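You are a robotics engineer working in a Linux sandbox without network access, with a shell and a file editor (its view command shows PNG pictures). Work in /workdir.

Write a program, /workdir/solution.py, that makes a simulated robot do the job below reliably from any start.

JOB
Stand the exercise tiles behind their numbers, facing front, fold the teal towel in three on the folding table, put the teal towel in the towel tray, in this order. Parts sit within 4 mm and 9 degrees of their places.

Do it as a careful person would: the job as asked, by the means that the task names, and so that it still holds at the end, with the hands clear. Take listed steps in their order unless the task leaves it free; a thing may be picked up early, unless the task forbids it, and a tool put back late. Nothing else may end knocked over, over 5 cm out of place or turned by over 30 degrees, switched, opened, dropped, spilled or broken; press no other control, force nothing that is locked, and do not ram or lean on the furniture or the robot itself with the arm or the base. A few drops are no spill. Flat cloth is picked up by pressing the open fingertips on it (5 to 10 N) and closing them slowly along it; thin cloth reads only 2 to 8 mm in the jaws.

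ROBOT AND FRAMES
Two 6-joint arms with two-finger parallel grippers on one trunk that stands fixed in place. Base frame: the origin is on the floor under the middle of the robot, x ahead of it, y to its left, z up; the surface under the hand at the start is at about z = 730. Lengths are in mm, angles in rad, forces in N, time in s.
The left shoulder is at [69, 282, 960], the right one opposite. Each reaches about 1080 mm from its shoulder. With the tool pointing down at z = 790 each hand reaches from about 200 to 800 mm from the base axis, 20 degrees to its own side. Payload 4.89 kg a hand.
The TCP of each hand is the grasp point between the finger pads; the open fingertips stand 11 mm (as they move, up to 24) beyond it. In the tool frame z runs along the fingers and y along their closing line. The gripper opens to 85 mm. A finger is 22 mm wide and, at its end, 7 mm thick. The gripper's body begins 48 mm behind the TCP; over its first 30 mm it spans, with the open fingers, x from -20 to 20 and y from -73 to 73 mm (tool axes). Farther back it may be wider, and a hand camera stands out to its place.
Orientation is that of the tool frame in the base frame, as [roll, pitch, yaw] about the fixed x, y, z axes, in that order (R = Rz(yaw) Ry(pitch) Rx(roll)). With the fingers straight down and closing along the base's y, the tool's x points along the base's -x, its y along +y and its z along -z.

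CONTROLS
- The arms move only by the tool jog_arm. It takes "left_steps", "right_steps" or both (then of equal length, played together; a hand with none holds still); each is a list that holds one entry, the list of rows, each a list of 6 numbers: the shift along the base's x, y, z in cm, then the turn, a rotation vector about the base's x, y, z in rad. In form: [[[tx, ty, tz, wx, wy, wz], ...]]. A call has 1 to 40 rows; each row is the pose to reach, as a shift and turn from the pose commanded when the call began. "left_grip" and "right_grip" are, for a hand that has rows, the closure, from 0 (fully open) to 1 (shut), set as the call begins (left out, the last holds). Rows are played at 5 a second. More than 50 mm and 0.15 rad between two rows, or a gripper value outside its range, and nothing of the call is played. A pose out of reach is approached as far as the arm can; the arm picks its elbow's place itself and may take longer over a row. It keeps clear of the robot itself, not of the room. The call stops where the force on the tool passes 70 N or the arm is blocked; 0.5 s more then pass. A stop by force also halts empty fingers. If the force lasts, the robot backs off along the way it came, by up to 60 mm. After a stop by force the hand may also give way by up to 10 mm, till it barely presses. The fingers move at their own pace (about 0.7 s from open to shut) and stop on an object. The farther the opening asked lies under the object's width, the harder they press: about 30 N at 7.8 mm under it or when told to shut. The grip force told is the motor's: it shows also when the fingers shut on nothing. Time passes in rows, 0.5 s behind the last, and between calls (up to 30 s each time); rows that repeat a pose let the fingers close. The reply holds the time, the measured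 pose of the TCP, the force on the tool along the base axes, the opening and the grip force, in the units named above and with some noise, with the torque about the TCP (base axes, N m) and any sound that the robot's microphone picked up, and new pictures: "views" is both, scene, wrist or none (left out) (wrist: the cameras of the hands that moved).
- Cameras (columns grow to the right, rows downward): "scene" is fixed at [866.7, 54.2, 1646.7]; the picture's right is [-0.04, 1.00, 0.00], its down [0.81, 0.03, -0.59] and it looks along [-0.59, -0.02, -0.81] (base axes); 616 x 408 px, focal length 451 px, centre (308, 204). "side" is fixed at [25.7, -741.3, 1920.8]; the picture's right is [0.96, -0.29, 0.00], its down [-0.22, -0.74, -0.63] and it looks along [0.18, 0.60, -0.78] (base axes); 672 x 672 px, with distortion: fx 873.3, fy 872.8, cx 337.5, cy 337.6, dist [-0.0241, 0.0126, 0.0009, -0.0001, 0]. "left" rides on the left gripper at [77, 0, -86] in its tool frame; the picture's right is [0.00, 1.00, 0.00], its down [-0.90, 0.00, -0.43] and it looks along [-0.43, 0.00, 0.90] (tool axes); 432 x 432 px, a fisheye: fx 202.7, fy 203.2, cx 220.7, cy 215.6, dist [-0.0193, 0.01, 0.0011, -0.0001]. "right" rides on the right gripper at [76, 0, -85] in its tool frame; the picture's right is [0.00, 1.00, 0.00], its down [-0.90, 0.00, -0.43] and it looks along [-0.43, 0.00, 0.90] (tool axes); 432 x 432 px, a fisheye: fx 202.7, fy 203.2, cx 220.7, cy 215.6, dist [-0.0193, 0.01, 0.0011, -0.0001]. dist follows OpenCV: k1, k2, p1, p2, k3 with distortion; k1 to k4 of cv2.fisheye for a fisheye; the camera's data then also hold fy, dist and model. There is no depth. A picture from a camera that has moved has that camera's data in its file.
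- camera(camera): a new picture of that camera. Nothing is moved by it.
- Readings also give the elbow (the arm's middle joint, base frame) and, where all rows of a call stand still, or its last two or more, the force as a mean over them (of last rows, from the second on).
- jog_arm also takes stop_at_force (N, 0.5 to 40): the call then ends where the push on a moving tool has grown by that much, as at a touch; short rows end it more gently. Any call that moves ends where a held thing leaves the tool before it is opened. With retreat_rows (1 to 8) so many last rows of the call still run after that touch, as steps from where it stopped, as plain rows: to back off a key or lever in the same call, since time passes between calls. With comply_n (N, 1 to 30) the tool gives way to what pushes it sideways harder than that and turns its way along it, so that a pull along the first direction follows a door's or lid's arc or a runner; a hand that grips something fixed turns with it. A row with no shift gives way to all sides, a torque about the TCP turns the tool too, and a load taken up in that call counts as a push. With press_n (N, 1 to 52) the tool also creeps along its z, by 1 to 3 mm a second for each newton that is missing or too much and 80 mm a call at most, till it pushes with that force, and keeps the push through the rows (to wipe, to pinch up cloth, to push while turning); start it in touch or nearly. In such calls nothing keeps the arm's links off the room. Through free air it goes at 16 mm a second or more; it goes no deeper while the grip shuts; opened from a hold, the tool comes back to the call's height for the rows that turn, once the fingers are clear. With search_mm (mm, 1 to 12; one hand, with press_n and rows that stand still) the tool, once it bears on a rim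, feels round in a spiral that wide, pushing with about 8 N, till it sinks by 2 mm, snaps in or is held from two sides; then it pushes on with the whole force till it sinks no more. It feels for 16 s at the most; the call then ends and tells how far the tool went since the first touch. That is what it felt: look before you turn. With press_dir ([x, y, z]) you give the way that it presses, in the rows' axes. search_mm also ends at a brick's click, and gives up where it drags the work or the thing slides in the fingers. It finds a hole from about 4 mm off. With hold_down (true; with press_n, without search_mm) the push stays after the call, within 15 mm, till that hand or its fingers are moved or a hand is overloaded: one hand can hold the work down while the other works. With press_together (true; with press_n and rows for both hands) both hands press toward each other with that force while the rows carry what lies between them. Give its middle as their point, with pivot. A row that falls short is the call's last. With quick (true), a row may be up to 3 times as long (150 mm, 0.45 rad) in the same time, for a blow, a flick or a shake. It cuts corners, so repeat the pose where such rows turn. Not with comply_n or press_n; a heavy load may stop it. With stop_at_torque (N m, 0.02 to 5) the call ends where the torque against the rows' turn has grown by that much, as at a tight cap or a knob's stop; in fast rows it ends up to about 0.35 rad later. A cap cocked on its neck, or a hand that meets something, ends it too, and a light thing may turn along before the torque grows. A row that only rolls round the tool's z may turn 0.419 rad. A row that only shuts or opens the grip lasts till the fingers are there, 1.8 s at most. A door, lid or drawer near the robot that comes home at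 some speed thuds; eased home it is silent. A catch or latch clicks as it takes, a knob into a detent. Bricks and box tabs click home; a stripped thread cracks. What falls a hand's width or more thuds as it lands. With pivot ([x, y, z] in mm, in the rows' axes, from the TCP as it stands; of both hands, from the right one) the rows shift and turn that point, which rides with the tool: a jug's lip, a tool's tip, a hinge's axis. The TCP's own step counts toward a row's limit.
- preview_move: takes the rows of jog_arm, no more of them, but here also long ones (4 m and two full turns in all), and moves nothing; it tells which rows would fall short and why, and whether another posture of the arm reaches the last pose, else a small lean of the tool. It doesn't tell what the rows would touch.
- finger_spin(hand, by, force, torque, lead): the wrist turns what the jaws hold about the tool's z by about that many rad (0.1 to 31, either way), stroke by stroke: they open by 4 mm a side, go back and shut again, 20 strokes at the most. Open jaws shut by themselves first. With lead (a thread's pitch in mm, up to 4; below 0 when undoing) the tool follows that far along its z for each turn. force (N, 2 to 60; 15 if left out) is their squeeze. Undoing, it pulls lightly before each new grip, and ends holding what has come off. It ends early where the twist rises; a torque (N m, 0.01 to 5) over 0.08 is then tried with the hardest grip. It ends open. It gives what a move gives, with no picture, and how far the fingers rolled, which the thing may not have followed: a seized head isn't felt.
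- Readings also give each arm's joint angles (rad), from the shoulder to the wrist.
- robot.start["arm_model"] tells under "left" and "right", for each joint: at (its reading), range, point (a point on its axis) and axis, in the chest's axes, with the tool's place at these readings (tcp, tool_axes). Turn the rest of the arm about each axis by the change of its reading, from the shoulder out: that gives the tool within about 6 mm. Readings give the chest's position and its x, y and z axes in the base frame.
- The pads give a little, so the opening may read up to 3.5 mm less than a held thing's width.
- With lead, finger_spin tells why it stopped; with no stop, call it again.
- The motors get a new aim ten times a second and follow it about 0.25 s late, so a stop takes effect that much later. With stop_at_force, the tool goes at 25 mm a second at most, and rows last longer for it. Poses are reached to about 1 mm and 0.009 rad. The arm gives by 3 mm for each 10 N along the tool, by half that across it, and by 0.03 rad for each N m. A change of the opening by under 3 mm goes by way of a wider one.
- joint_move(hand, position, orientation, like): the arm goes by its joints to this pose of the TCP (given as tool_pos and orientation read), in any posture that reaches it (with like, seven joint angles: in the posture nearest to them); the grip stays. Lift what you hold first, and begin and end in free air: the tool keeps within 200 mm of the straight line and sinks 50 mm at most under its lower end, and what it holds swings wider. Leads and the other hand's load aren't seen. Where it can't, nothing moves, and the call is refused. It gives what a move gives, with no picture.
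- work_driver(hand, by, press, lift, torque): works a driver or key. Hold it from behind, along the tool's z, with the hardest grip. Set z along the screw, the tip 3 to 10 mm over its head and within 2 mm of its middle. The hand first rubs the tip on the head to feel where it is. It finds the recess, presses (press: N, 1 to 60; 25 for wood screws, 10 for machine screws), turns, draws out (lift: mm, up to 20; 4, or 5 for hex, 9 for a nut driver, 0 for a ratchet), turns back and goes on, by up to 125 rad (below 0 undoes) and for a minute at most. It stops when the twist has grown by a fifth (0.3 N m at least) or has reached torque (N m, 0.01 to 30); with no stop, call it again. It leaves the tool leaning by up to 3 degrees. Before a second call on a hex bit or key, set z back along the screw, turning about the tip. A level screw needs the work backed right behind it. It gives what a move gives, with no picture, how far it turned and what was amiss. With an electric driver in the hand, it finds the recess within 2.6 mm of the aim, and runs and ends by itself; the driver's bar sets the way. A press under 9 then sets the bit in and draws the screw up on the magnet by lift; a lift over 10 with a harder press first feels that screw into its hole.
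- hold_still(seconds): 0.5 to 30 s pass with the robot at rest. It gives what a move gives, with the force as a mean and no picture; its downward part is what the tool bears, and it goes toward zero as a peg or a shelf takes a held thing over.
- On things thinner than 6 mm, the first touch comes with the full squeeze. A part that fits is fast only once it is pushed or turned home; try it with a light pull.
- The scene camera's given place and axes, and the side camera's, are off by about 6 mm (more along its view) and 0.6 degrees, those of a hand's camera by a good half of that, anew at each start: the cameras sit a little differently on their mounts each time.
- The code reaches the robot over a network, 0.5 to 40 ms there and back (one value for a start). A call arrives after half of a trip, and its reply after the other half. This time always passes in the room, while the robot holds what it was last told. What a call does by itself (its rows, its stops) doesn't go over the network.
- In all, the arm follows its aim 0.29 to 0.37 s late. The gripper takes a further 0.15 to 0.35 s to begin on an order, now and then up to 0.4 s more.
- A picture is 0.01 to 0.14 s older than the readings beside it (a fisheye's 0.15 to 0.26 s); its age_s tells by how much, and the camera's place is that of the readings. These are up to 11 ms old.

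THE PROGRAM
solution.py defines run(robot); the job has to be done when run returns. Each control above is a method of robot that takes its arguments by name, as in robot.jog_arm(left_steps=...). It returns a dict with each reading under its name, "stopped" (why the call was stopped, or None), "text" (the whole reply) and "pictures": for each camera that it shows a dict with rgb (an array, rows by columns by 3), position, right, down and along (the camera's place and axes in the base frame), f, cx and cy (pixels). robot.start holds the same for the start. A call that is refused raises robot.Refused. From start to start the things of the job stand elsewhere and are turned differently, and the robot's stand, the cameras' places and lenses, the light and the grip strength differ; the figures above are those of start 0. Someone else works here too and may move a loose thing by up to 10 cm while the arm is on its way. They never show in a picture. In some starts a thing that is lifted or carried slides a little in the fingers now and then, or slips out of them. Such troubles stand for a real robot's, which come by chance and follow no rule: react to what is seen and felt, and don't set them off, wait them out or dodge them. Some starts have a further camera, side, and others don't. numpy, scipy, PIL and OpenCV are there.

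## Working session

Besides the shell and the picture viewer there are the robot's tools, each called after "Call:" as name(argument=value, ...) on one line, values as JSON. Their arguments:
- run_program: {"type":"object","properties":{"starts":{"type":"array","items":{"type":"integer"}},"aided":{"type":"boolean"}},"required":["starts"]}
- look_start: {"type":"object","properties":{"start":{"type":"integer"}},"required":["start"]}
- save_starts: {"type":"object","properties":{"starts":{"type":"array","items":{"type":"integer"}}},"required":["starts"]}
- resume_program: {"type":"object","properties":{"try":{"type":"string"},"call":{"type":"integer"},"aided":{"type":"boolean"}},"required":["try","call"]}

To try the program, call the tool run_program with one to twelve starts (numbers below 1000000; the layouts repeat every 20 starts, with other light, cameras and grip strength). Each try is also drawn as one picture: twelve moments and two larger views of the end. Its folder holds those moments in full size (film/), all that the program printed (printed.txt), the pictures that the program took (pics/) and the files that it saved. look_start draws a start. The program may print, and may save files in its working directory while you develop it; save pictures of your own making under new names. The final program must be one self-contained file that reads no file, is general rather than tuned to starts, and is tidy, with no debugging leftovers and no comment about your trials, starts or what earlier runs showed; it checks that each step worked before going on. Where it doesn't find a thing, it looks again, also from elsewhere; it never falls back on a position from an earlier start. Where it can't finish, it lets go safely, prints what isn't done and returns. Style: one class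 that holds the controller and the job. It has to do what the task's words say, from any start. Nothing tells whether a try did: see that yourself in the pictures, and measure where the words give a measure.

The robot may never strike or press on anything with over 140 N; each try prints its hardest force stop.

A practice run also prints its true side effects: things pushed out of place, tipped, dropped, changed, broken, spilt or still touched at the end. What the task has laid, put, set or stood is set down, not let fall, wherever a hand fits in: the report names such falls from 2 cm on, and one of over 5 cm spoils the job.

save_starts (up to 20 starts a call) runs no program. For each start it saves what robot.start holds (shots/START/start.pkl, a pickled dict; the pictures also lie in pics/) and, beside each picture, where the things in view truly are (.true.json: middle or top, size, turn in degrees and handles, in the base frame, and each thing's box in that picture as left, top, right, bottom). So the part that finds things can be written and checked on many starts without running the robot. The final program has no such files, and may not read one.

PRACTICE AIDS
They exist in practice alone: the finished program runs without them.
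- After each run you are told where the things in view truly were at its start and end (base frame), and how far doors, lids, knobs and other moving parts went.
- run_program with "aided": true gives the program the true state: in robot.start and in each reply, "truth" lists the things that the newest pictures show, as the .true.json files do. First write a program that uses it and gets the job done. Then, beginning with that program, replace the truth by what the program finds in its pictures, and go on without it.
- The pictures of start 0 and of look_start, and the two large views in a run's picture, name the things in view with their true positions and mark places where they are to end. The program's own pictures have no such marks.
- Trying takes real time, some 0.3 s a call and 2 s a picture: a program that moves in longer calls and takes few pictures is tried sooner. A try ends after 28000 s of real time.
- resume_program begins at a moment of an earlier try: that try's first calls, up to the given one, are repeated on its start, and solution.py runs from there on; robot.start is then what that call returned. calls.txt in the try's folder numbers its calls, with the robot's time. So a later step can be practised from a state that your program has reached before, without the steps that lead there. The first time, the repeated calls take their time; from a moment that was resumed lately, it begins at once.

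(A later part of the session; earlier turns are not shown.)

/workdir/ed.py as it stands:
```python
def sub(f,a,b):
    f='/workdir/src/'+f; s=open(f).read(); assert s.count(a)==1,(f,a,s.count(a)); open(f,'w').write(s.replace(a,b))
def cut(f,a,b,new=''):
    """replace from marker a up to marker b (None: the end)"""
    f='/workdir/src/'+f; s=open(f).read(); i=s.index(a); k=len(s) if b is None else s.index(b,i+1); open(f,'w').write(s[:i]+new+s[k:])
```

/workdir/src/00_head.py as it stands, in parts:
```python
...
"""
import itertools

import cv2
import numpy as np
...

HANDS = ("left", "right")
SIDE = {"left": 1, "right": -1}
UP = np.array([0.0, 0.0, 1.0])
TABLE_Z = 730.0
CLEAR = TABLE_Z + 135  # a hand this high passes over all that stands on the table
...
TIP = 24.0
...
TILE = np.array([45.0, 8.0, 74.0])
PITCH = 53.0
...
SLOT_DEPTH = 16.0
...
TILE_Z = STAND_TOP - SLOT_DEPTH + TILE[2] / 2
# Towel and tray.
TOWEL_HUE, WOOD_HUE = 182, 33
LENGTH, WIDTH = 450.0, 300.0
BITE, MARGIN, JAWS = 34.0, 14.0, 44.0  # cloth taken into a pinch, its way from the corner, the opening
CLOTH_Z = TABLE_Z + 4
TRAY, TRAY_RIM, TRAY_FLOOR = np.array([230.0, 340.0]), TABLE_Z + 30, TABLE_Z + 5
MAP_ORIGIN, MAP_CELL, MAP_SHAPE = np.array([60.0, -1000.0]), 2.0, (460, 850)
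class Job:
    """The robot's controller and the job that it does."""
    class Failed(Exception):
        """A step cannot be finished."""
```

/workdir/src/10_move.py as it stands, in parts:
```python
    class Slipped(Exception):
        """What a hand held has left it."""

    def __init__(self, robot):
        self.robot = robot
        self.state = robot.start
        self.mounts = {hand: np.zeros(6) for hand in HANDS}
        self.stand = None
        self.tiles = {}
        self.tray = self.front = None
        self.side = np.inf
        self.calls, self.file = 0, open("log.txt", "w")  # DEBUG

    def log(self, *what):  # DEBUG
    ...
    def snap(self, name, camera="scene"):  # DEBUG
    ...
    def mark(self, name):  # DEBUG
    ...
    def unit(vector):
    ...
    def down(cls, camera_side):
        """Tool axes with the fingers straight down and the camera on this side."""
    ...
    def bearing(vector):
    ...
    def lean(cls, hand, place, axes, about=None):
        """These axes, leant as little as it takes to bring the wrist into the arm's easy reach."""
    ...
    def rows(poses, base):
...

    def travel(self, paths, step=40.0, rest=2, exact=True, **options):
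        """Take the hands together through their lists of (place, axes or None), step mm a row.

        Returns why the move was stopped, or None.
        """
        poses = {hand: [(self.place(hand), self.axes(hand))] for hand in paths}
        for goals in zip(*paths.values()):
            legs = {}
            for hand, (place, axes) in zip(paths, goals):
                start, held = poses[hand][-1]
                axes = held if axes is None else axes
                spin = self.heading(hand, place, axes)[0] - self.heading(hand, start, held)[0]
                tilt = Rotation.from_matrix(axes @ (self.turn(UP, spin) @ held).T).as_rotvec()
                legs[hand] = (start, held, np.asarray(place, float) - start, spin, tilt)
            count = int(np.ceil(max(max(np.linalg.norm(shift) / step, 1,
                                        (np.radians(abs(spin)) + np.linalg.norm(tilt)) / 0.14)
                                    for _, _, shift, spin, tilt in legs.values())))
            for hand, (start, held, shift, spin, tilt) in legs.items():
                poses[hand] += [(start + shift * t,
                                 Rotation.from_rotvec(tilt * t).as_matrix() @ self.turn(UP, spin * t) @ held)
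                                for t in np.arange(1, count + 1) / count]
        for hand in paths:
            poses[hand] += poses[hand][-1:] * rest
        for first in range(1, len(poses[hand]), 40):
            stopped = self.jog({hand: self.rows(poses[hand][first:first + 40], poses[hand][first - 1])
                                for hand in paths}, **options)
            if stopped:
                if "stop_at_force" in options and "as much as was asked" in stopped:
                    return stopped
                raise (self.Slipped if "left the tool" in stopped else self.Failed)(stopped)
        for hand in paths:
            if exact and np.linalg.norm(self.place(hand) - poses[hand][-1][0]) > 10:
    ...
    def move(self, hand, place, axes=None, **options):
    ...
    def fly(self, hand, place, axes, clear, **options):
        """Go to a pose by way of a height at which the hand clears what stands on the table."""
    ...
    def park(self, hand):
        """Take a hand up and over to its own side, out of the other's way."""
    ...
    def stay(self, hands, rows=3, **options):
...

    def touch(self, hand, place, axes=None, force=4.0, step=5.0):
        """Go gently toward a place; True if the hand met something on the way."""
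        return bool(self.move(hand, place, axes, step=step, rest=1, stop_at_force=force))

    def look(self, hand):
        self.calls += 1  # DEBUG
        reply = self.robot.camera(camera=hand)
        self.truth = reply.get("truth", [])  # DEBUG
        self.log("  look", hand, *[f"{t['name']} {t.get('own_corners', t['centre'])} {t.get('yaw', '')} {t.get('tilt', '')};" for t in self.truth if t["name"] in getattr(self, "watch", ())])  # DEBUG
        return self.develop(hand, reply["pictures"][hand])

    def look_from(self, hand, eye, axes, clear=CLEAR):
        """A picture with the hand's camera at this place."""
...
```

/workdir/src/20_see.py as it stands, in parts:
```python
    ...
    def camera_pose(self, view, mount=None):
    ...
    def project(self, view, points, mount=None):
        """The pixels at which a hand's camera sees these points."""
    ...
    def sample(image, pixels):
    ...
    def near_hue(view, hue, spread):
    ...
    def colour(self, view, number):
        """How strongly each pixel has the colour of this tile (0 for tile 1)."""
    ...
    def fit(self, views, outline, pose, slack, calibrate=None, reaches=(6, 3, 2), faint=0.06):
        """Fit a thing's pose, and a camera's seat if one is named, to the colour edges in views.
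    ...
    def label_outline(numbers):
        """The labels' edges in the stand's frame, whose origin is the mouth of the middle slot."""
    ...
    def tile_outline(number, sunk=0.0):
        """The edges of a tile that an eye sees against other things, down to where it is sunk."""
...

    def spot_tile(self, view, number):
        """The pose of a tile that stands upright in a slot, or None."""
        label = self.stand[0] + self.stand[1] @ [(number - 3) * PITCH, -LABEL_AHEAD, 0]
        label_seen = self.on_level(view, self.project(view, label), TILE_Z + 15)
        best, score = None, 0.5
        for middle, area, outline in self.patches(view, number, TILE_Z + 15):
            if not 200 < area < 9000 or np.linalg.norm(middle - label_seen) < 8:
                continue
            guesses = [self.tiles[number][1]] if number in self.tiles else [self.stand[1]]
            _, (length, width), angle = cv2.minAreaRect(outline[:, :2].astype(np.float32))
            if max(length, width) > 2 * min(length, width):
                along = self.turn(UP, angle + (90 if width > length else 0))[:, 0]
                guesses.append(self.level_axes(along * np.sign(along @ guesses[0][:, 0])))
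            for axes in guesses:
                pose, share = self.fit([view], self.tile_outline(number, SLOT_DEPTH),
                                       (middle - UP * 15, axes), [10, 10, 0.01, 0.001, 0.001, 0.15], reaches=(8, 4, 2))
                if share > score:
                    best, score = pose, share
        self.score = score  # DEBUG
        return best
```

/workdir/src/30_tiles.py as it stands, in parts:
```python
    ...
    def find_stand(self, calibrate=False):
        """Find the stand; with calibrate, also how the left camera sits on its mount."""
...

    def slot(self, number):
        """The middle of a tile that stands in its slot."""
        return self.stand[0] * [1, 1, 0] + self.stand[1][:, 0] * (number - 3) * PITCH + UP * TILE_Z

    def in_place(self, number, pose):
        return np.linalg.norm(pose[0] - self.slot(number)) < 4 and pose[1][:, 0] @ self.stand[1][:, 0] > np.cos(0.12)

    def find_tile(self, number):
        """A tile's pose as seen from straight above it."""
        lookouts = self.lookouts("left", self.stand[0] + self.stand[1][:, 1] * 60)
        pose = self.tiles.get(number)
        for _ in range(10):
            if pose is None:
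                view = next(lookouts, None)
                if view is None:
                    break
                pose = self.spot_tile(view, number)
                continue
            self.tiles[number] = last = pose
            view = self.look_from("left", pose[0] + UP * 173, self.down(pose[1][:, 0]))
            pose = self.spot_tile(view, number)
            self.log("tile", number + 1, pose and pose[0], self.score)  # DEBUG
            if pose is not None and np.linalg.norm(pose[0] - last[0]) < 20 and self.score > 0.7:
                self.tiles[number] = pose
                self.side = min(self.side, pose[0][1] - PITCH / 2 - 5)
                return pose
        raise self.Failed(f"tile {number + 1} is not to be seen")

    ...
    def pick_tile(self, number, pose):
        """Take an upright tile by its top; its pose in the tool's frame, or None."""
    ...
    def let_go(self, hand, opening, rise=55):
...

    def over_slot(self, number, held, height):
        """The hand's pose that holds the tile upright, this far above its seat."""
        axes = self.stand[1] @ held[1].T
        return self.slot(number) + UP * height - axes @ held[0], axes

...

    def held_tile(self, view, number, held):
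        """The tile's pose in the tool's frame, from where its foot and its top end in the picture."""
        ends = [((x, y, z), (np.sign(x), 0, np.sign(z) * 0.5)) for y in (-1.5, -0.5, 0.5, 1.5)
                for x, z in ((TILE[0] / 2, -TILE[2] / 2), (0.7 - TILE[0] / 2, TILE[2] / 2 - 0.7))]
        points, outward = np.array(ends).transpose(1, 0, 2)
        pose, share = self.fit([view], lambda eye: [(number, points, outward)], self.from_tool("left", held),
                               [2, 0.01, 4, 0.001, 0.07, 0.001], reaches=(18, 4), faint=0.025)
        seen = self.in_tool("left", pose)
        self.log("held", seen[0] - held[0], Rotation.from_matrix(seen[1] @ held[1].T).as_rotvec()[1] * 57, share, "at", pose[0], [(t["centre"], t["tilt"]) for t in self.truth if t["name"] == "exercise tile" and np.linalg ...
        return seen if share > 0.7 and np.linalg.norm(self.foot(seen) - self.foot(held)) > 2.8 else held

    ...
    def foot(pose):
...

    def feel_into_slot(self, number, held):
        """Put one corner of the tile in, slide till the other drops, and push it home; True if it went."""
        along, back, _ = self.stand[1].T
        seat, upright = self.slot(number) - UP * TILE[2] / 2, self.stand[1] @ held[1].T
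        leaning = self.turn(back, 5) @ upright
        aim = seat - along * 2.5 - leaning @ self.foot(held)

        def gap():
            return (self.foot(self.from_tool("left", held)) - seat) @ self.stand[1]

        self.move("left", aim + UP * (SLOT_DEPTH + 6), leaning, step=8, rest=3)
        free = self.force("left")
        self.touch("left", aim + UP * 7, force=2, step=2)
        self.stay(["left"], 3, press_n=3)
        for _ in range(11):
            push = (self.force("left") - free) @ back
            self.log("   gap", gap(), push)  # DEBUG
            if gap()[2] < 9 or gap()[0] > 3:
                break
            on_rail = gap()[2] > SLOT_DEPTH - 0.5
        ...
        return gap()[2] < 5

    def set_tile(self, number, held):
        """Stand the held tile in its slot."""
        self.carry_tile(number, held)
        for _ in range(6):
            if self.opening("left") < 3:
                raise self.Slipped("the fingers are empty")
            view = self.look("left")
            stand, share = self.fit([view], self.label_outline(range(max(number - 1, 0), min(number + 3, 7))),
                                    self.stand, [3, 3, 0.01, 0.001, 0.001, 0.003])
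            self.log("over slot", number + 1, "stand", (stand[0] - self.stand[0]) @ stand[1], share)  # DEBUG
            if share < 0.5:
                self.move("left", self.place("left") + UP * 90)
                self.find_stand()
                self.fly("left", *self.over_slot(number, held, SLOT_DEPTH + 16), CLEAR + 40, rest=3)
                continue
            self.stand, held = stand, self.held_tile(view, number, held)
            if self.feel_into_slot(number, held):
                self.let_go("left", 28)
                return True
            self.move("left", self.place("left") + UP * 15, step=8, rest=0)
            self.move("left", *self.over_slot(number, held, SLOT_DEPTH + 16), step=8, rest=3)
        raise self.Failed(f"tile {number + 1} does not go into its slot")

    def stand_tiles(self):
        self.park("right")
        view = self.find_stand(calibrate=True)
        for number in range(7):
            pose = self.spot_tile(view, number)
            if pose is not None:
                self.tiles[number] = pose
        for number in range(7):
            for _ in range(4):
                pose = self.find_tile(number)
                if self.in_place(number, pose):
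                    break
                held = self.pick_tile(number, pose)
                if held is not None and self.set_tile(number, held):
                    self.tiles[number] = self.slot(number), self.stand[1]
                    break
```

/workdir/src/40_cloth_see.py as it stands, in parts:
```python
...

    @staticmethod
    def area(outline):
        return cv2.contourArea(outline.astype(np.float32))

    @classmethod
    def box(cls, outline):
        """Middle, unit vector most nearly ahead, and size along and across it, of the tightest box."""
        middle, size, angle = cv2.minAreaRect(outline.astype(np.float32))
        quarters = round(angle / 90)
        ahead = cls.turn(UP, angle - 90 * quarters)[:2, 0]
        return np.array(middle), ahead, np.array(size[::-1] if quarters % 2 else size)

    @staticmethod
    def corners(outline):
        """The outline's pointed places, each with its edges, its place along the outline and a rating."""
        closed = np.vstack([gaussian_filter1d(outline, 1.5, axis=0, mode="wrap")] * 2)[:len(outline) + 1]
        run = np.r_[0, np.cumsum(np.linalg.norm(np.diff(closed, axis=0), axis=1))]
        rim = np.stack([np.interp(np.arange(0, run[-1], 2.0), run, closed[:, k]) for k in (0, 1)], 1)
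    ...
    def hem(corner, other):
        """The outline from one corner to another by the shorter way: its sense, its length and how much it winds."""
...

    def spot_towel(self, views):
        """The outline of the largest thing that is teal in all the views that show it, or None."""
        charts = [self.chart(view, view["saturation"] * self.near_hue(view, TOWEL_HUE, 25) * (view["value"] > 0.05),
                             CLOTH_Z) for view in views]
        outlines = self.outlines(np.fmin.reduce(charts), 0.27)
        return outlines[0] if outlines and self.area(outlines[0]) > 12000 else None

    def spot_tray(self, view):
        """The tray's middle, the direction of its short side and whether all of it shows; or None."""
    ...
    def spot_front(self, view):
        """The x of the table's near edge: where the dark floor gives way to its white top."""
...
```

View /workdir/pics/m.png

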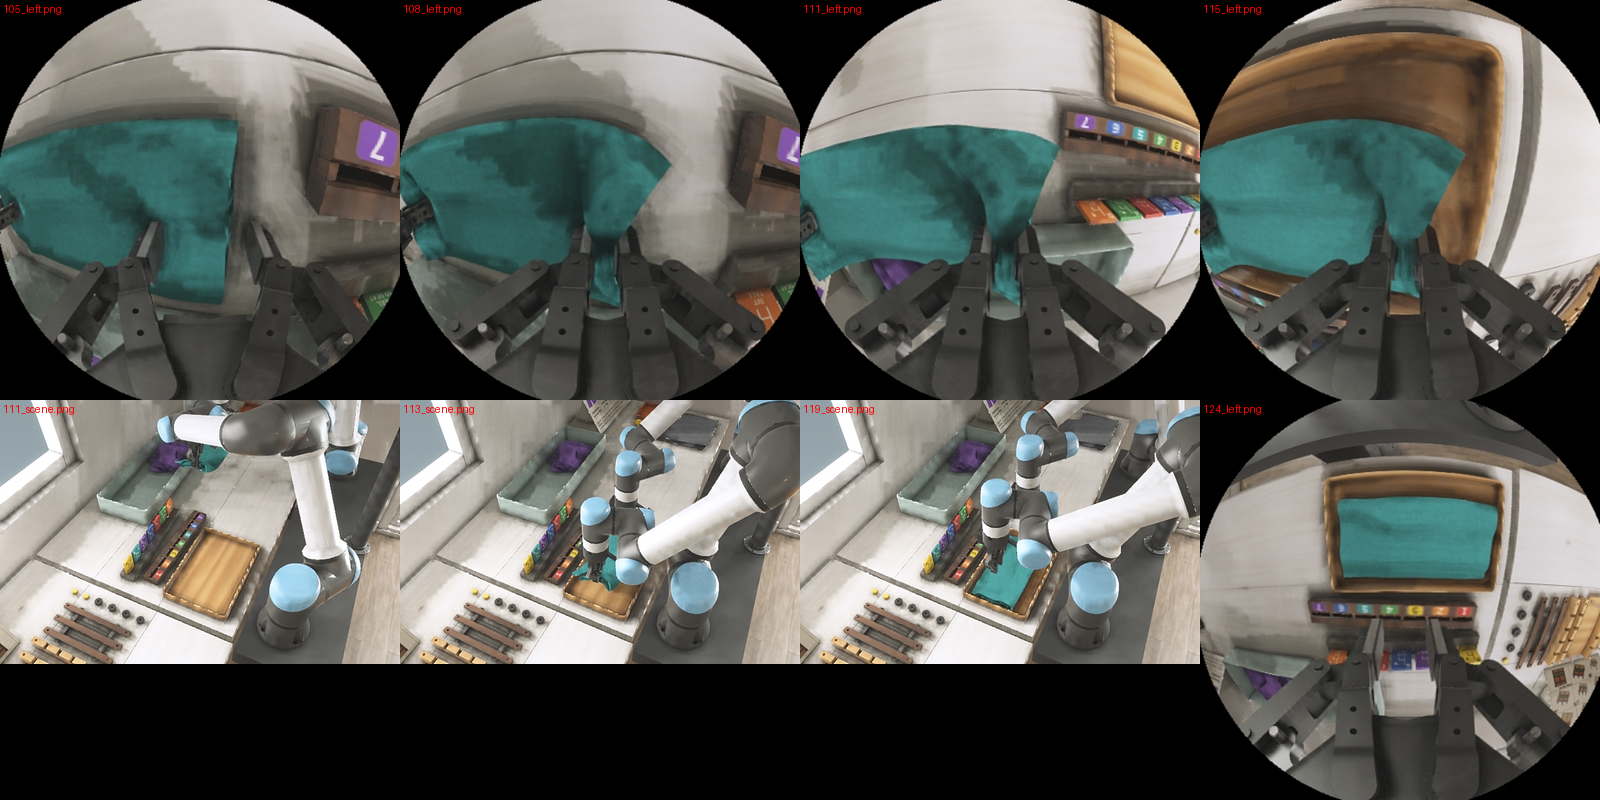

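```bash
cd /workdir && cat > src/50_towel.py <<'EOF'
    # ------------------------------------------------------------------ towel

    def look_down(self, spot):
        return self.look_from("left", (spot[0], max(spot[1], -330), 1100), self.down([-1, 0]), 950)

    def find_tray(self):
        """Find the tray, and the table's near edge before it."""
        spots = [(380, 170), (450, 50), (450, 300), (330, 50), (330, 300), (560, 170), (400, -200)]
        for spot in ([self.tray[0]] if self.tray else []) + spots:
            for _ in range(3):
                view = self.look_down(spot)
                tray = self.spot_tray(view)
                if tray is None:
                    break
                middle, ahead, whole = tray
                if whole and np.linalg.norm(middle - spot) < 70:
                    self.tray = middle, ahead
                    self.front = self.front or self.spot_front(view)
                    self.log("tray", self.tray, "front", self.front)  # DEBUG
                    return
                spot = middle
        raise self.Failed("the tray is not to be seen")

    def find_towel(self, near):
        """The towel's outline, from two places above it."""
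        for spot in (near, (450, -200), (450, 100), (600, -300), (300, -300), (400, 350)):
            for _ in range(3):
                outline = self.spot_towel([self.look_down(np.add(spot, shift)) for shift in ((30, 90), (-30, -20))])
                if outline is None:
                    break
                middle, ahead, size = self.box(outline)
                self.log("towel", middle, ahead, size, round(self.area(outline)), round(self.area(outline) / size.prod(), 3))  # DEBUG
                if np.linalg.norm(middle - spot) < 90:
                    return outline
                spot = middle
        raise self.Failed("the towel is not to be seen")

    def bed(self):
        """The middle of the towel's near edge when it is laid: beside the other things, in reach of both hands."""
        side = min(self.tray[0][1] - TRAY[1] / 2, self.slot(6)[0][1] - 45, self.side)
        return np.array([max(self.front + 70, 345), side - 55 - WIDTH / 2])

    def choose_corners(self, outline, near=None):
        """The two corners, left and right, that look most like the ends of a short edge, near a place if given."""
        def rating(pair):
            _, length, winding = self.hem(*pair)
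            middle = (pair[0]["tip"] + pair[1]["tip"]) / 2
            return (pair[0]["flaw"] + pair[1]["flaw"] + min(abs(length - WIDTH + 8) / 12, 8) + winding
                    + (0 if near is None else np.linalg.norm(middle - near) / 40))

        corners = self.corners(outline)
        pairs = [pair for pair in itertools.combinations(corners, 2)
                 if np.linalg.norm(pair[0]["tip"] - pair[1]["tip"]) > 190]
        self.log("corners", *[(c["tip"].round().tolist(), round(float(c["flaw"]), 1)) for c in corners], sorted(round(float(rating(p)), 1) for p in pairs)[:3])  # DEBUG
        if not pairs:
            raise self.Missed("the towel shows no two corners")
        return sorted(min(pairs, key=rating), key=lambda corner: -corner["tip"][1] - 0.3 * corner["tip"][0])

    def bites(self, pair):
        """For each hand, where to pinch the edge between two corners, and the way into the cloth there."""
        bites = {}
        for hand, corner, other in zip(HANDS, pair, pair[::-1]):
            forward = self.hem(corner, other)[0]
            along, across = corner["edges"][forward], corner["edges"][1 - forward]
            inward = self.unit(across - along * (across @ along))
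            place = corner["tip"] + along * MARGIN + inward * (BITE - JAWS / 2)
            overhang = self.front + 14 + abs(inward[0]) * JAWS / 2 - place[0]
            bites[hand] = place + along * np.clip(overhang / max(along[0], 0.3), 0, 90), inward
        return bites

    def grip_for(self, hand, bite, goal, spin=0.0):
        """The upright axes for a bite that best let the wrist go on to a goal, turning by spin degrees."""
        def strain(axes):
            turned = self.turn(UP, spin) @ axes
            heading, roll = self.heading(hand, (*bite[0], TABLE_Z), axes)
            reached, last_roll = self.heading(hand, (*goal[:2], TABLE_Z), turned)
            facing_other = turned[1, 0] * SIDE[hand] < -0.5
            return max(abs(roll), abs(last_roll)) + abs(reached - heading - spin) + 30 * facing_other

        return min((self.down(side * np.cross(UP, [*bite[1], 0])) for side in (-1, 1)), key=strain)

    def pinch(self, bites, grips, outline=None, layers=1):
        """Press the fingertips on the cloth and close them along it.

        A flat towel's outline, if given, is checked once more from close by. On several layers
        the hands tip their outer fingers down to the table, and the inner ones stay in place.
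        """
        jaws, tip, shift = (JAWS, 0, 0) if layers == 1 else (STACK_JAWS, -8, STACK_JAWS / 5)
        paths = {}
        for hand, (place, inward) in bites.items():
            middle, inward = np.array([*place, TABLE_Z + TIP]), np.r_[inward, 0]
            axes = self.lean(hand, middle, self.turn(np.cross(UP, inward), tip) @ grips[hand], inward)
            paths[hand] = [(middle + UP * height, axes) for height in (190, 70, 10)]
        if not self.reaches(paths):
            raise self.Missed("the towel lies out of the hands' reach")
        self.travel({hand: path[:1] for hand, path in paths.items()}, rest=0, opening=jaws, exact=False)
        self.travel({hand: path[1:2] for hand, path in paths.items()}, rest=3)
        if outline is not None and not self.still_there(self.look("left"), outline, bites["left"][0]):
            raise self.Missed("the towel has moved")
        self.travel({hand: path[2:] for hand, path in paths.items()}, step=6, stop_at_force=10)
        press = dict(press_n=7, press_dir=[0, 0, -1])
        self.stay(bites, 10, **press)
        for opening in (jaws / 2, 0):
            self.travel({hand: [(self.place(hand) + np.r_[bites[hand][1], 0] * shift, None)] for hand in bites},
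                        step=6, opening=opening, exact=False, **press)
        self.snap("pinched")  # DEBUG
        if not all(self.holds(hand) for hand in bites):
            raise self.Missed("the fingers got no cloth")

    def holds(self, hand):
        return 1.5 < self.opening(hand) < 27 and self.state[hand + "_grasp_force"] > 5

    def carry(self, grips, stations, span, **options):
        """Take the middle between the hands through stations (x, y, z); span runs from the right hand to the left."""
        paths = {}
        for hand in grips:
            places = [np.array(station, float) + np.r_[span, 0] * SIDE[hand] / 2 for station in stations]
            paths[hand] = [(place, self.lean(hand, place, grips[hand])) for place in places]
        return self.travel(paths, **{"step": 18, **options})

    def release(self, hands=HANDS):
        """Open the hands, take them straight up, and make room for the left one to look."""
        self.stay(hands, 4, opening=34)
        self.travel({hand: [(self.place(hand) * [1, 1, 0] + UP * max(self.place(hand)[2], 900), None)]
                     for hand in hands}, step=20, rest=0, exact=False)
        self.snap("released")  # DEBUG
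        self.park("right")

    def hang(self, bites, spot, outline):
        """Lift the towel by two bites and draw them taut, the left one at a spot; the hands' axes and span."""
        line = bites["left"][0] - bites["right"][0]
        twist, span = 90 - self.bearing(line), np.linalg.norm(line) - 4
        self.log("hang", spot, bites, twist, span)  # DEBUG
        goals = {"left": spot, "right": spot - [0, span, 0]}
        spins = {hand: twist + (90 - self.bearing(bites[hand][1]) - twist) % 180 - 90 for hand in HANDS}
        grips = {hand: self.grip_for(hand, bites[hand], goals[hand], spins[hand]) for hand in HANDS}
        self.pinch(bites, grips, outline)
        self.travel({hand: [(self.place(hand) + UP * 90, None)] for hand in HANDS}, step=20, rest=0, exact=False)
        start, end = (self.place("left") + self.place("right")) / 2, (goals["left"] + goals["right"]) / 2
        paths = {hand: [] for hand in HANDS}
        for share, hand in itertools.product((1 / 3, 2 / 3, 1), HANDS):
            place = start + (end - start) * share + self.turn(UP, twist * (share - 1))[:, 1] * SIDE[hand] * span / 2
            paths[hand].append((place, self.lean(hand, place, self.turn(UP, spins[hand] * share) @ grips[hand])))
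        self.travel(paths, step=25, exact=False)
        self.touch("right", spot - [0, max(LENGTH + 20, span), 0], force=3, step=3, exact=False)
        if not all(self.holds(hand) for hand in HANDS):
            raise self.Slipped("a hand has lost the towel")
        grips = {hand: self.turn(UP, spins[hand]) @ grips[hand] for hand in HANDS}
        return grips, self.place("left")[1] - self.place("right")[1] - 4

    def lay_out(self, outline, neat):
        """Lift the towel by two corners and lay it down open.

        If they are the ends of a short edge, that third is folded back and True is returned.
        A towel that was not neat before hangs askew, and gets more room.
        """
        x, y = self.bed() + ([0, 0] if neat else [8, -25])
        left, top = y + WIDTH / 2 - MARGIN, TIP + LENGTH - BITE + (30 if neat else 50)
        bites = self.bites(self.choose_corners(outline, (x, y) if neat else None))
        grips, span = self.hang(bites, np.array([x - 75, left, TABLE_Z + top]), outline if neat else None)
        self.log("span", span)  # DEBUG
        self.snap("hanging")  # DEBUG
        short = span < WIDTH + 20
        if short:
            end = 193 if neat else 165
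            path = [(-75, top)] * 6 + [(265, 270), (300, 170), (end + 55, 130), (end + 15, 80), (end, 40)]
        else:
            path = [(280, 380), (280, 290), (150, 170), (40, 70), (10, 40)]
        self.carry(grips, [(x + ahead, left - span / 2, TABLE_Z + up) for ahead, up in path], (0, span), exact=False)
        self.release()
        return short

    def draw_out(self, hand):
        """Lay down a towel that hangs from one hand, drawn out along the table."""
        x, y = self.bed()
        self.park("left" if hand == "right" else "right")
        if hand == "right":
            path = [(x + 90, y + 120, 600), (x + 90, y + 120, 560), (x + 90, -570 + min(y + 300, 0), 40)]
        else:
            path = [(x, y + 60, 520), (x + 250, y + 100, 40)]
        here = self.place(hand)
        path = [(*here[:2], max(here[2] - TABLE_Z, 450))] + path
        self.carry({hand: self.down([-1, 0])}, np.add(path, UP * TABLE_Z), (0, 0), step=25, exact=False)
        self.release([hand])

    def fetch(self, outline, choice):
        """Lift the towel by one of its corners, so that it falls open, and lay it on the free part of the table."""
        inside = outline.astype(np.float32)
        bites = [(corner["tip"] + way * 34, way) for corner in sorted(self.corners(outline), key=lambda c: c["flaw"])
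                 for way in [self.unit(np.sum(corner["edges"], 0))]]
        bites = [bite for bite in bites if bite[0][0] > self.front + 35
                 and cv2.pointPolygonTest(inside, bite[0].tolist(), True) > 8]
        bites.append((self.box(outline)[0], np.array([0.0, 1.0])))
        bite = bites[choice % len(bites)]
        self.park("left")
        self.pinch({"right": bite}, {"right": self.grip_for("right", bite, bite[0])})
        self.draw_out("right")

    def fold_over(self, outline):
        """Fold the near third over the other two."""
        middle, ahead, size = self.box(outline)
        bites = self.bites(self.choose_corners(outline, middle - ahead * size[0] / 2))
        grips = {hand: self.grip_for(hand, bites[hand], bites[hand][0] + ahead * 260) for hand in HANDS}
        self.pinch(bites, grips, outline)
        start = (self.place("left") + self.place("right"))[:2] / 2
        span = self.across(ahead) * (np.linalg.norm(self.place("left") - self.place("right")) - 2)
        end = middle + ahead * (size[0] / 2 - 38)
        arc = [(0, 10), (0.03, 30), (0.15, 75), (0.35, 110), (0.55, 115), (0.8, 90), (0.95, 55), (1, 33)]
        stations = [(*start + (end - start) * share, TABLE_Z + TIP + height) for share, height in arc]
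        try:
            self.carry(grips, stations, span, step=15, exact=False)
        except self.Slipped:
            reached = (self.place("left") + self.place("right"))[0] / 2
            self.carry(grips, [at for at in stations[:0:-1] if at[0] < reached] + stations[:1], span, exact=False)
            raise self.Missed("a corner slipped out of the fingers")
        self.release()

    def put_in_tray(self, outline):
        """Take the folded towel by its two ends, held taut, and set it down in the tray."""
        middle, ahead, size = self.box(outline)
        goal, across = self.tray[0] + self.tray[1] * 8, self.across(ahead)
        half = size[1] / 2 - STACK_BITE + STACK_JAWS / 2
        bites = {hand: (middle + across * SIDE[hand] * half, -across * SIDE[hand]) for hand in HANDS}
        grips = {hand: self.grip_for(hand, bites[hand], goal + across * SIDE[hand] * half) for hand in HANDS}
        self.pinch(bites, grips, outline, layers=3)
        span = np.linalg.norm(self.place("left") - self.place("right")) - 3
        start = (self.place("left") + self.place("right"))[:2] / 2
        spin = self.turn(UP, self.bearing(self.tray[1]) - self.bearing(ahead))
        ends = {"left": ({hand: spin @ grips[hand] for hand in HANDS}, goal, self.across(self.tray[1]) * span),
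                "right": (grips, start, across * span)}
        high, leader = TRAY_RIM + 95, "left"
        try:
            self.carry(grips, [(*start, high)], across * span, step=12, rest=0, exact=False)
            self.carry(ends["left"][0], [(goal[0], start[1], high), (*goal, high)], ends["left"][2], step=25)
        except self.Slipped:
            leader = "left" if self.holds("left") else "right"  # the loose end has to trail
            grips, goal, line = ends[leader]
            self.carry(grips, [(self.tray[0][0], self.place("left")[1] - span / 2, high), (*goal, high)], line)
        grips, goal, line = ends[leader]
        self.carry(grips, [(*goal, TRAY_RIM + 45)], line, step=15, rest=3, exact=False)
        self.carry(grips, [(*goal, TRAY_FLOOR + TIP + 7)], line, step=5, stop_at_force=6, exact=False)
        self.release()

    def has_shape(self, outline, length, slack):
        """Whether the outline is a rectangle of this length by the towel's width."""
        _, _, size = self.box(outline)
        return (abs(size[0] - length) < slack and abs(size[1] - WIDTH - 3) < slack + 2
                and self.area(outline) > (size[0] - slack - 2) * (size[1] - slack))

    def in_tray(self, outline):
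        middle, ahead = self.tray
        return np.all(np.abs((outline - middle) @ np.c_[ahead, self.across(ahead)]) < TRAY / 2 - 3)

    def stow_towel(self):
        """Fold the towel and put it in the tray, looking after each move at what it has brought about."""
        self.find_tray()
        outline = self.find_towel(self.bed() + [30, 100])
        folds, opened, setbacks = 0, False, 0
        for attempt in range(24):
            slack, expected = 8 + attempt, self.bed() + [WIDTH / 2, 0]
            self.o = outline; self.mark(f"step{attempt}")  # DEBUG
            self.log("STEP", attempt, "folds", folds, "opened", opened, "setbacks", setbacks)  # DEBUG
            try:
                if folds == 2 and self.has_shape(outline, LENGTH / 3 + 5, slack + 4):
                    self.done.add("fold")
                    self.find_tray()
                    if self.in_tray(outline):
                        return
                    self.put_in_tray(outline)
                    expected = self.tray[0]
                elif folds == 1 and self.has_shape(outline, LENGTH * 2 / 3 + 6, slack):
                    self.fold_over(outline)
                    folds = 2
                elif setbacks % 3 == 2 or folds == 2:
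                    self.done.discard("fold")
                    folds, opened, setbacks = 0, False, setbacks // 3 * 3 + 2
                    self.fetch(outline, attempt % 3)
                    setbacks += 1
                else:
                    neat = opened and self.area(outline) > 0.52 * LENGTH * WIDTH
                    folds, opened, setbacks = 0, False, setbacks + (not neat and attempt > 0)
                    opened = self.lay_out(outline, neat)
                    folds = int(opened and neat)
            except self.Missed as trouble:
                self.log("missed", trouble)  # DEBUG
                self.release()
            except self.Slipped as trouble:
                self.log("slipped", trouble)  # DEBUG
                self.let_down()
            outline = self.find_towel(expected)
        raise self.Failed("the towel does not come to lie as it should")

    def let_down(self):
        for hand in HANDS:
            if self.holds(hand):
                return self.draw_out(hand)
        return self.release()

EOF
cat > src/60_main.py <<'EOF'
    # ------------------------------------------------------------------ the whole job

    def give_up(self):
        """Set down whatever the hands hold, and open them."""
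        holding = [hand for hand in HANDS if self.holds(hand)]
        if holding:
            drop = min(self.place(hand)[2] for hand in holding) - TABLE_Z - TIP - 10
            self.travel({hand: [(self.place(hand) - UP * drop, None)] for hand in holding},
                        step=5, stop_at_force=4, exact=False)
            self.release(holding)

    def run(self):
        try:
            self.stand_tiles()
            self.done.add("tiles")
            self.stow_towel()
            self.done.add("tray")
            if self.stray_tiles():
                self.done.discard("tiles")
                self.stand_tiles()
                self.done.add("tiles")
        except (self.Failed, self.Missed, self.Slipped, self.robot.Refused) as trouble:
            print(f"Stopped: {trouble}.")
        for step in (self.give_up, lambda: self.park("right"), lambda: self.park("left")):
            with contextlib.suppress(self.Failed, self.Slipped, self.robot.Refused):
                step()
        missing = [words for step, words in STEPS.items() if step not in self.done]
        print(f"Not done: {'; '.join(missing)}." if missing else "The job is done.")


def run(robot):
    Job(robot).run()
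EOF
python3 - <<'EOF'
from ed import *
sub('00_head.py','import itertools','import contextlib\nimport itertools')
sub('00_head.py','HANDS = ("left", "right")\n','''STEPS = {"tiles": "stand the tiles behind their numbers", "fold": "fold the towel in three",
         "tray": "put the towel in the tray"}
HANDS = ("left", "right")\n''')
cut('00_head.py','BITE, MARGIN','CLOTH_Z','''BITE, JAWS = 36.0, 46.0  # a pinch at an edge: the cloth that it takes in, and its opening
STACK_BITE, STACK_JAWS = 46.0, 56.0  # the same for three layers
MARGIN = 14.0  # from a corner to the pinch
''')
sub('10_move.py','''    class Slipped(Exception):''','''    class Missed(Exception):
        """A grasp did not come about; the hands may open where they are."""

    class Slipped(Exception):''')
sub('10_move.py','        self.side = np.inf\n','        self.side = np.inf\n        self.done = set()\n')
sub('10_move.py','''    @staticmethod
    def turn(''','''    @staticmethod
    def across(ahead):
        return np.array([-ahead[1], ahead[0]])

    @staticmethod
    def turn(''')
cut('10_move.py','    def touch(','    def look(self','''    def touch(self, hand, place, axes=None, force=4.0, step=5.0, **options):
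        """Go gently toward a place; True if the hand met something on the way."""
        return bool(self.move(hand, place, axes, step=step, rest=1, stop_at_force=force, **options))

    def reaches(self, paths):
        """Whether the arms can take these lists of poses."""
        poses = self.interpolate(paths, 120)
        self.calls += 1  # DEBUG
        reply = self.robot.preview_move(**{hand + "_steps": self.rows(poses[hand][:0:-3][::-1], poses[hand][0])
                                           for hand in paths})
        self.log("  preview", reply["text"][:300])  # DEBUG
        return not any(float(short) > 8 for short in re.findall(r"short by ([\\d.]+) mm", reply["text"]))

''')
sub('00_head.py','import itertools\n','import itertools\nimport re\n')
s=open('src/10_move.py').read()
a=s.index('    def travel('); b=s.index('        poses = {hand: [(self.place'); c=s.index('        for hand in paths:\n            poses[hand] += poses')
s=s[:a]+'    def interpolate(self, paths, step):\n        """Each hand\'s poses, from where it is through its list of (place, axes or None), in rows of step mm."""\n'+s[b:c]+'        return poses\n\n'+s[a:b]+'        poses = self.interpolate(paths, step)\n'+s[c:]
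open('src/10_move.py','w').write(s)
sub('10_move.py','for first in range(1, len(poses[hand]), 40):','for first in range(1, max(map(len, poses.values())), 40):')
sub('40_cloth_see.py','''    def spot_towel(self, views):
        """The outline of the largest thing that is teal in all the views that show it, or None."""
        charts = [self.chart(view, view["saturation"] * self.near_hue(view, TOWEL_HUE, 25) * (view["value"] > 0.05),
                             CLOTH_Z) for view in views]
        outlines = self.outlines(np.fmin.reduce(charts), 0.27)
        return outlines[0] if outlines and self.area(outlines[0]) > 12000 else None
''','''    def teal(self, view):
        return self.chart(view, view["saturation"] * self.near_hue(view, TOWEL_HUE, 25) * (view["value"] > 0.05), CLOTH_Z)

    def spot_towel(self, views):
        """The outline of the largest thing that is teal in all the views that show it, or None."""
        outlines = self.outlines(np.fmin.reduce([self.teal(view) for view in views]), TEAL)
        return outlines[0] if outlines and self.area(outlines[0]) > 12000 else None

    def still_there(self, view, outline, place):
        """Whether the towel still has this outline round a place."""
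        chart, cells = self.teal(view), ((outline - MAP_ORIGIN) / MAP_CELL)[:, ::-1].astype(np.int32)
        expected = cv2.fillPoly(np.zeros(MAP_SHAPE, np.uint8), [cells], 1) > 0
        near = np.linalg.norm(np.stack(np.indices(MAP_SHAPE), -1) * MAP_CELL + MAP_ORIGIN - place, axis=-1) < 90
        wrong = (near & np.isfinite(chart) & ((chart > TEAL) != expected)).astype(np.uint8)
        self.log("still there", *[cv2.erode(wrong, np.ones((k, k))).sum() for k in (1, 3, 5, 7)])  # DEBUG
        return cv2.erode(wrong, np.ones((6, 6))).sum() < 30
''')
sub('00_head.py','TOWEL_HUE, WOOD_HUE = 182, 33\n','TOWEL_HUE, WOOD_HUE = 182, 33\nTEAL = 0.27  # the towel\'s least saturation\n')

# tiles: slots as poses
cut('30_tiles.py','    def slot(self','    def find_tile(','''    def slot(self, number):
        """The pose of a tile that stands in its slot."""
        place, axes = self.stand
        return place * [1, 1, 0] + axes[:, 0] * (number - 3) * PITCH + UP * TILE_Z, axes

    def in_place(self, number, pose):
        place, axes = self.slot(number)
        return np.linalg.norm(pose[0] - place) < 4 and Rotation.from_matrix(pose[1] @ axes.T).magnitude() < np.radians(8)

''')
cut('30_tiles.py','    def over_slot(','    def held_tile(','''    @staticmethod
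    def over(goal, held, height=SLOT_DEPTH + 16):
        """The hand's pose that holds the tile this far above a pose."""
        axes = goal[1] @ held[1].T
        return goal[0] + UP * height - axes @ held[0], axes

    def carry_tile(self, goal, held):
        """Bring the held tile over a slot, by the lane behind the stand."""
        back = self.stand[1][:, 1]
        place, axes = self.over(goal, held)
        lane = place + back * (42 + (self.stand[0] - goal[0]) @ back)
        start = np.array([*self.place("left")[:2], lane[2]])
        self.move("left", start, step=15, rest=0)
        self.travel({"left": [(start + back * ((lane - start) @ back), axes), (lane, axes), (place, axes)]},
                    step=25, rest=3)

''')
sub('30_tiles.py','def feel_into_slot(self, number, held):','def feel_into_slot(self, goal, held):')
sub('30_tiles.py','''        along, back, _ = self.stand[1].T
        seat, upright = self.slot(number) - UP * TILE[2] / 2, self.stand[1] @ held[1].T''','''        along, back, _ = goal[1].T
        seat, upright = self.foot(goal), goal[1] @ held[1].T''')
sub('30_tiles.py','- seat) @ self.stand[1]','- seat) @ goal[1]')
cut('30_tiles.py','    def set_tile(',None,'''    def set_tile(self, number, held):
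        """Stand the held tile in its slot; True if it went in."""
        self.carry_tile(self.slot(number), held)
        for _ in range(6):
            if not self.holds("left"):
                raise self.Slipped("the fingers are empty")
            view = self.look("left")
            stand, share = self.fit([view], self.label_outline(range(max(number - 1, 0), min(number + 3, 7))),
                                    self.stand, [3, 3, 0.01, 0.001, 0.001, 0.003])
            self.log("over slot", number + 1, "stand", (stand[0] - self.stand[0]) @ stand[1], share)  # DEBUG
            if share < 0.5:
                self.move("left", self.place("left") + UP * 90)
                self.find_stand()
                self.fly("left", *self.over(self.slot(number), held), CLEAR + 40, rest=3)
                continue
            self.stand, held = stand, self.held_tile(view, number, held)
            if self.feel_into_slot(self.slot(number), held):
                return True
            self.move("left", self.place("left") + UP * 15, step=8, rest=0)
            self.move("left", *self.over(self.slot(number), held), step=8, rest=3)
        self.carry_tile(self.tiles[number], held)
        self.feel_into_slot(self.tiles[number], held)
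        return False

    def stray_tiles(self):
        """The tiles that do not stand in their slots with their pictures to the front."""
        for again in (False, True):
            if again:
                self.find_stand()
            middle, (along, back, _) = self.stand[0], self.stand[1].T
            views = [self.look_from("left", middle - back * ahead + UP * 210, self.turn(along, tilt) @ self.down(-back))
                     for ahead, tilt in ((40, 0), (150, 10))]
            stand, share = self.fit(views, self.label_outline(range(7)), self.stand, [3, 3, 0.01, 0.001, 0.001, 0.01])
            if share > 0.6:
                self.stand = stand
                break
        strays = []
        for number in range(7):
            pose, share = self.fit(views, self.tile_outline(number, SLOT_DEPTH), self.slot(number),
                                   [3, 2, 3, 0.03, 0.03, 0.03], reaches=(5, 3, 2))
            printed = self.print_on(views[1], number, pose)
            self.log("stands", number + 1, (pose[0] - self.slot(number)[0]) @ pose[1], Rotation.from_matrix(pose[1] @ self.stand[1].T).as_rotvec() * 57, round(share, 2), round(printed, 3))  # DEBUG
            if share < 0.5 or not self.in_place(number, pose):
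                strays.append(number)
        return strays

    def stand_tile(self, number):
        for _ in range(4):
            pose = self.find_tile(number)
            if self.in_place(number, pose):
                return
            held = self.pick_tile(number, pose)
            if held is None:
                continue
            try:
                went_in = self.set_tile(number, held)
            except self.Slipped as trouble:
                self.log("SLIPPED", trouble)  # DEBUG
                went_in = False
            self.let_go("left", 28)
            if went_in:
                self.tiles[number] = self.slot(number)
                return

    def stand_tiles(self):
        self.park("right")
        view = self.find_stand(calibrate=True)
        for number in range(7):
            pose = self.spot_tile(view, number)
            if pose is not None:
                self.tiles[number] = pose
        strays = range(7)
        for _ in range(3):
            for number in strays:
                self.stand_tile(number)
            strays = self.stray_tiles()
            if not strays:
                return
        raise self.Failed(f"tiles {[number + 1 for number in strays]} do not stand in their slots")

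''')
sub('20_see.py','''    def spot_tile(self, view, number):''','''    def print_on(self, view, number, pose):
        """The share of the tile's face toward the camera that is print rather than its own colour."""
        place, axes = pose
        side = np.sign((self.camera_pose(view)[0] - place) @ axes[:, 1])
        face = [(x, side * TILE[1] / 2, z) for x in range(-17, 18) for z in range(-8, 31)]
        saturation = self.sample(view["saturation"], self.project(view, place + np.array(face) @ axes.T))
        return np.mean(saturation < 0.75 * np.percentile(saturation, 85))

    def spot_tile(self, view, number):''')
EOF
echo > empty.py; ./build.sh empty.py; python3 -m pyflakes solution.py; wc -l solution.py
```

```text
1162 solution.py
python3.13: No module named pyflakes
```

Call:
run_program(starts=[11,17], aided=true)

```text
start 11: the program ran to its end; ended at 278 s after 165 calls; force stops 0; side effects: none; picture: runs/023_start11/film.png
truly, at the start (base frame, mm): exercise stand middle [539.0, -2.0, 743.0], turned -98.0 degrees; exercise tile middle [651.0, 32.0, 777.0], turned -94.0 degrees; exercise tile middle [643.0, -73.0, 777.0], turned -94.0 degrees; exercise tile middle [666.0, 244.0, 777.0], turned -94.0 degrees; exercise tile middle [647.0, -21.0, 777.0], turned -94.0 degrees; exercise tile middle [662.0, 191.0, 777.0], turned -94.0 degrees; exercise tile middle [655.0, 85.0, 777.0], turned -94.0 degrees; exercise tile middle [659.0, 138.0, 777.0], turned -94.0 degrees; teal towel middle [351.0, -251.0, 750.0], its own corners [[349.0, -277.0, 733.0], [418.0, -353.0, 737.0], [436.0, -131.0, 743.0], [172.0, -191.0, 733.0]], 33% lying open; folding table top [585.0, -395.0, 730.0], turned -90.0 degrees; towel tray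 top [345.0, 125.0, 735.0], turned -90.0 degrees; tile holder middle [651.0, 85.0, 743.0], turned -94.0 degrees; thumb nut middle [583.0, 405.0, 737.0], turned -90.0 degrees; thumb nut middle [529.0, 405.0, 737.0], turned -90.0 degrees; thumb nut middle [637.0, 405.0, 737.0], turned -90.0 degrees; thumb nut middle [475.0, 405.0, 737.0], turned -90.0 degrees
truly, at the end (base frame, mm): exercise stand middle [538.0, -3.0, 743.0], turned -98.0 degrees; exercise tile middle [565.0, 153.0, 777.0], turned -98.0 degrees; exercise tile middle [556.0, 100.0, 777.0], turned -98.0 degrees; exercise tile middle [550.0, 48.0, 777.0], turned -98.0 degrees; exercise tile middle [542.0, -4.0, 777.0], turned -98.0 degrees; exercise tile middle [533.0, -57.0, 777.0], turned -98.0 degrees; exercise tile middle [526.0, -109.0, 777.0], turned -98.0 degrees; exercise tile middle [698.0, 0.0, 767.0], turned 180.0 degrees; teal towel middle [351.0, -251.0, 750.0], its own corners [[349.0, -277.0, 733.0], [418.0, -353.0, 737.0], [436.0, -131.0, 743.0], [172.0, -191.0, 733.0]], 33% lying open; folding table top [585.0, -395.0, 730.0], turned -90.0 degrees; towel tray top [345.0, 125.0, 735.0], turned -90.0 degrees; keeper strip middle [600.0, 560.0, 746.0], turned -90.0 degrees; keeper strip middle [600.0, 512.0, 746.0], turned -90.0 degrees; thumb nut middle [475.0, 405.0, 737.0], turned -90.0 degrees; side rail middle [600.0, 605.0, 747.0], turned -90.0 degrees; keeper strip middle [600.0, 464.0, 746.0], turned -90.0 degrees
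Stopped: the stand is not to be seen.
Not done: stand the tiles behind their numbers; fold the towel in three; put the towel in the tray.

start 17: the program ran to its end; ended at 556 s after 333 calls; force stops 0; side effects: none; picture: runs/023_start17/film.png
truly, at the start (base frame, mm): exercise stand middle [574.0, 25.0, 743.0], turned -89.0 degrees; exercise tile middle [656.0, -19.0, 777.0], turned -91.0 degrees; exercise tile middle [654.0, -125.0, 777.0], turned -91.0 degrees; exercise tile middle [659.0, 193.0, 777.0], turned -91.0 degrees; exercise tile middle [655.0, -72.0, 777.0], turned -91.0 degrees; exercise tile middle [658.0, 140.0, 777.0], turned -91.0 degrees; exercise tile middle [657.0, 34.0, 777.0], turned -91.0 degrees; exercise tile middle [657.0, 87.0, 777.0], turned -91.0 degrees; teal towel middle [401.0, -301.0, 750.0], its own corners [[399.0, -327.0, 733.0], [468.0, -402.0, 737.0], [486.0, -181.0, 743.0], [222.0, -241.0, 733.0]], 33% lying open; folding table top [635.0, -445.0, 730.0], turned -90.0 degrees; towel tray top [395.0, 75.0, 735.0], turned -90.0 degrees; tile holder middle [653.0, 34.0, 743.0], turned -91.0 degrees; towel tray middle [395.0, 75.0, 745.0], turned -90.0 degrees; thumb nut middle [579.0, 355.0, 737.0], turned -90.0 degrees; thumb nut middle [633.0, 355.0, 737.0], turned -90.0 degrees; thumb nut middle [525.0, 355.0, 737.0], turned -90.0 degrees
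truly, at the end (base frame, mm): exercise stand middle [573.0, 23.0, 743.0], turned -89.0 degrees; exercise tile middle [573.0, 182.0, 777.0], turned -89.0 degrees; exercise tile middle [575.0, 129.0, 777.0], turned -89.0 degrees; exercise tile middle [575.0, 75.0, 777.0], turned -89.0 degrees; exercise tile middle [577.0, 24.0, 777.0], turned -88.0 degrees; exercise tile middle [578.0, -31.0, 777.0], turned -88.0 degrees; exercise tile middle [580.0, -83.0, 777.0], turned -88.0 degrees; exercise tile middle [581.0, -137.0, 777.0], turned -89.0 degrees; teal towel middle [514.0, -338.0, 748.0], its own corners [[515.0, -252.0, 738.0], [478.0, -377.0, 757.0], [561.0, -244.0, 733.0], [300.0, -363.0, 737.0]], 28% lying open; folding table top [635.0, -445.0, 730.0], turned -90.0 degrees; towel tray top [395.0, 75.0, 735.0], turned -90.0 degrees; thumb nut middle [538.0, 393.0, 737.0], turned -165.0 degrees; side rail middle [650.0, 555.0, 747.0], turned -90.0 degrees; keeper strip middle [650.0, 510.0, 746.0], turned -90.0 degrees; side rail middle [650.0, 605.0, 747.0], turned -90.0 degrees; keeper strip middle [650.0, 462.0, 746.0], turned -90.0 degrees
Stopped: the left hand does not reach [ 806. -401.  824.].
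Not done: fold the towel in three; put the towel in the tray.
```

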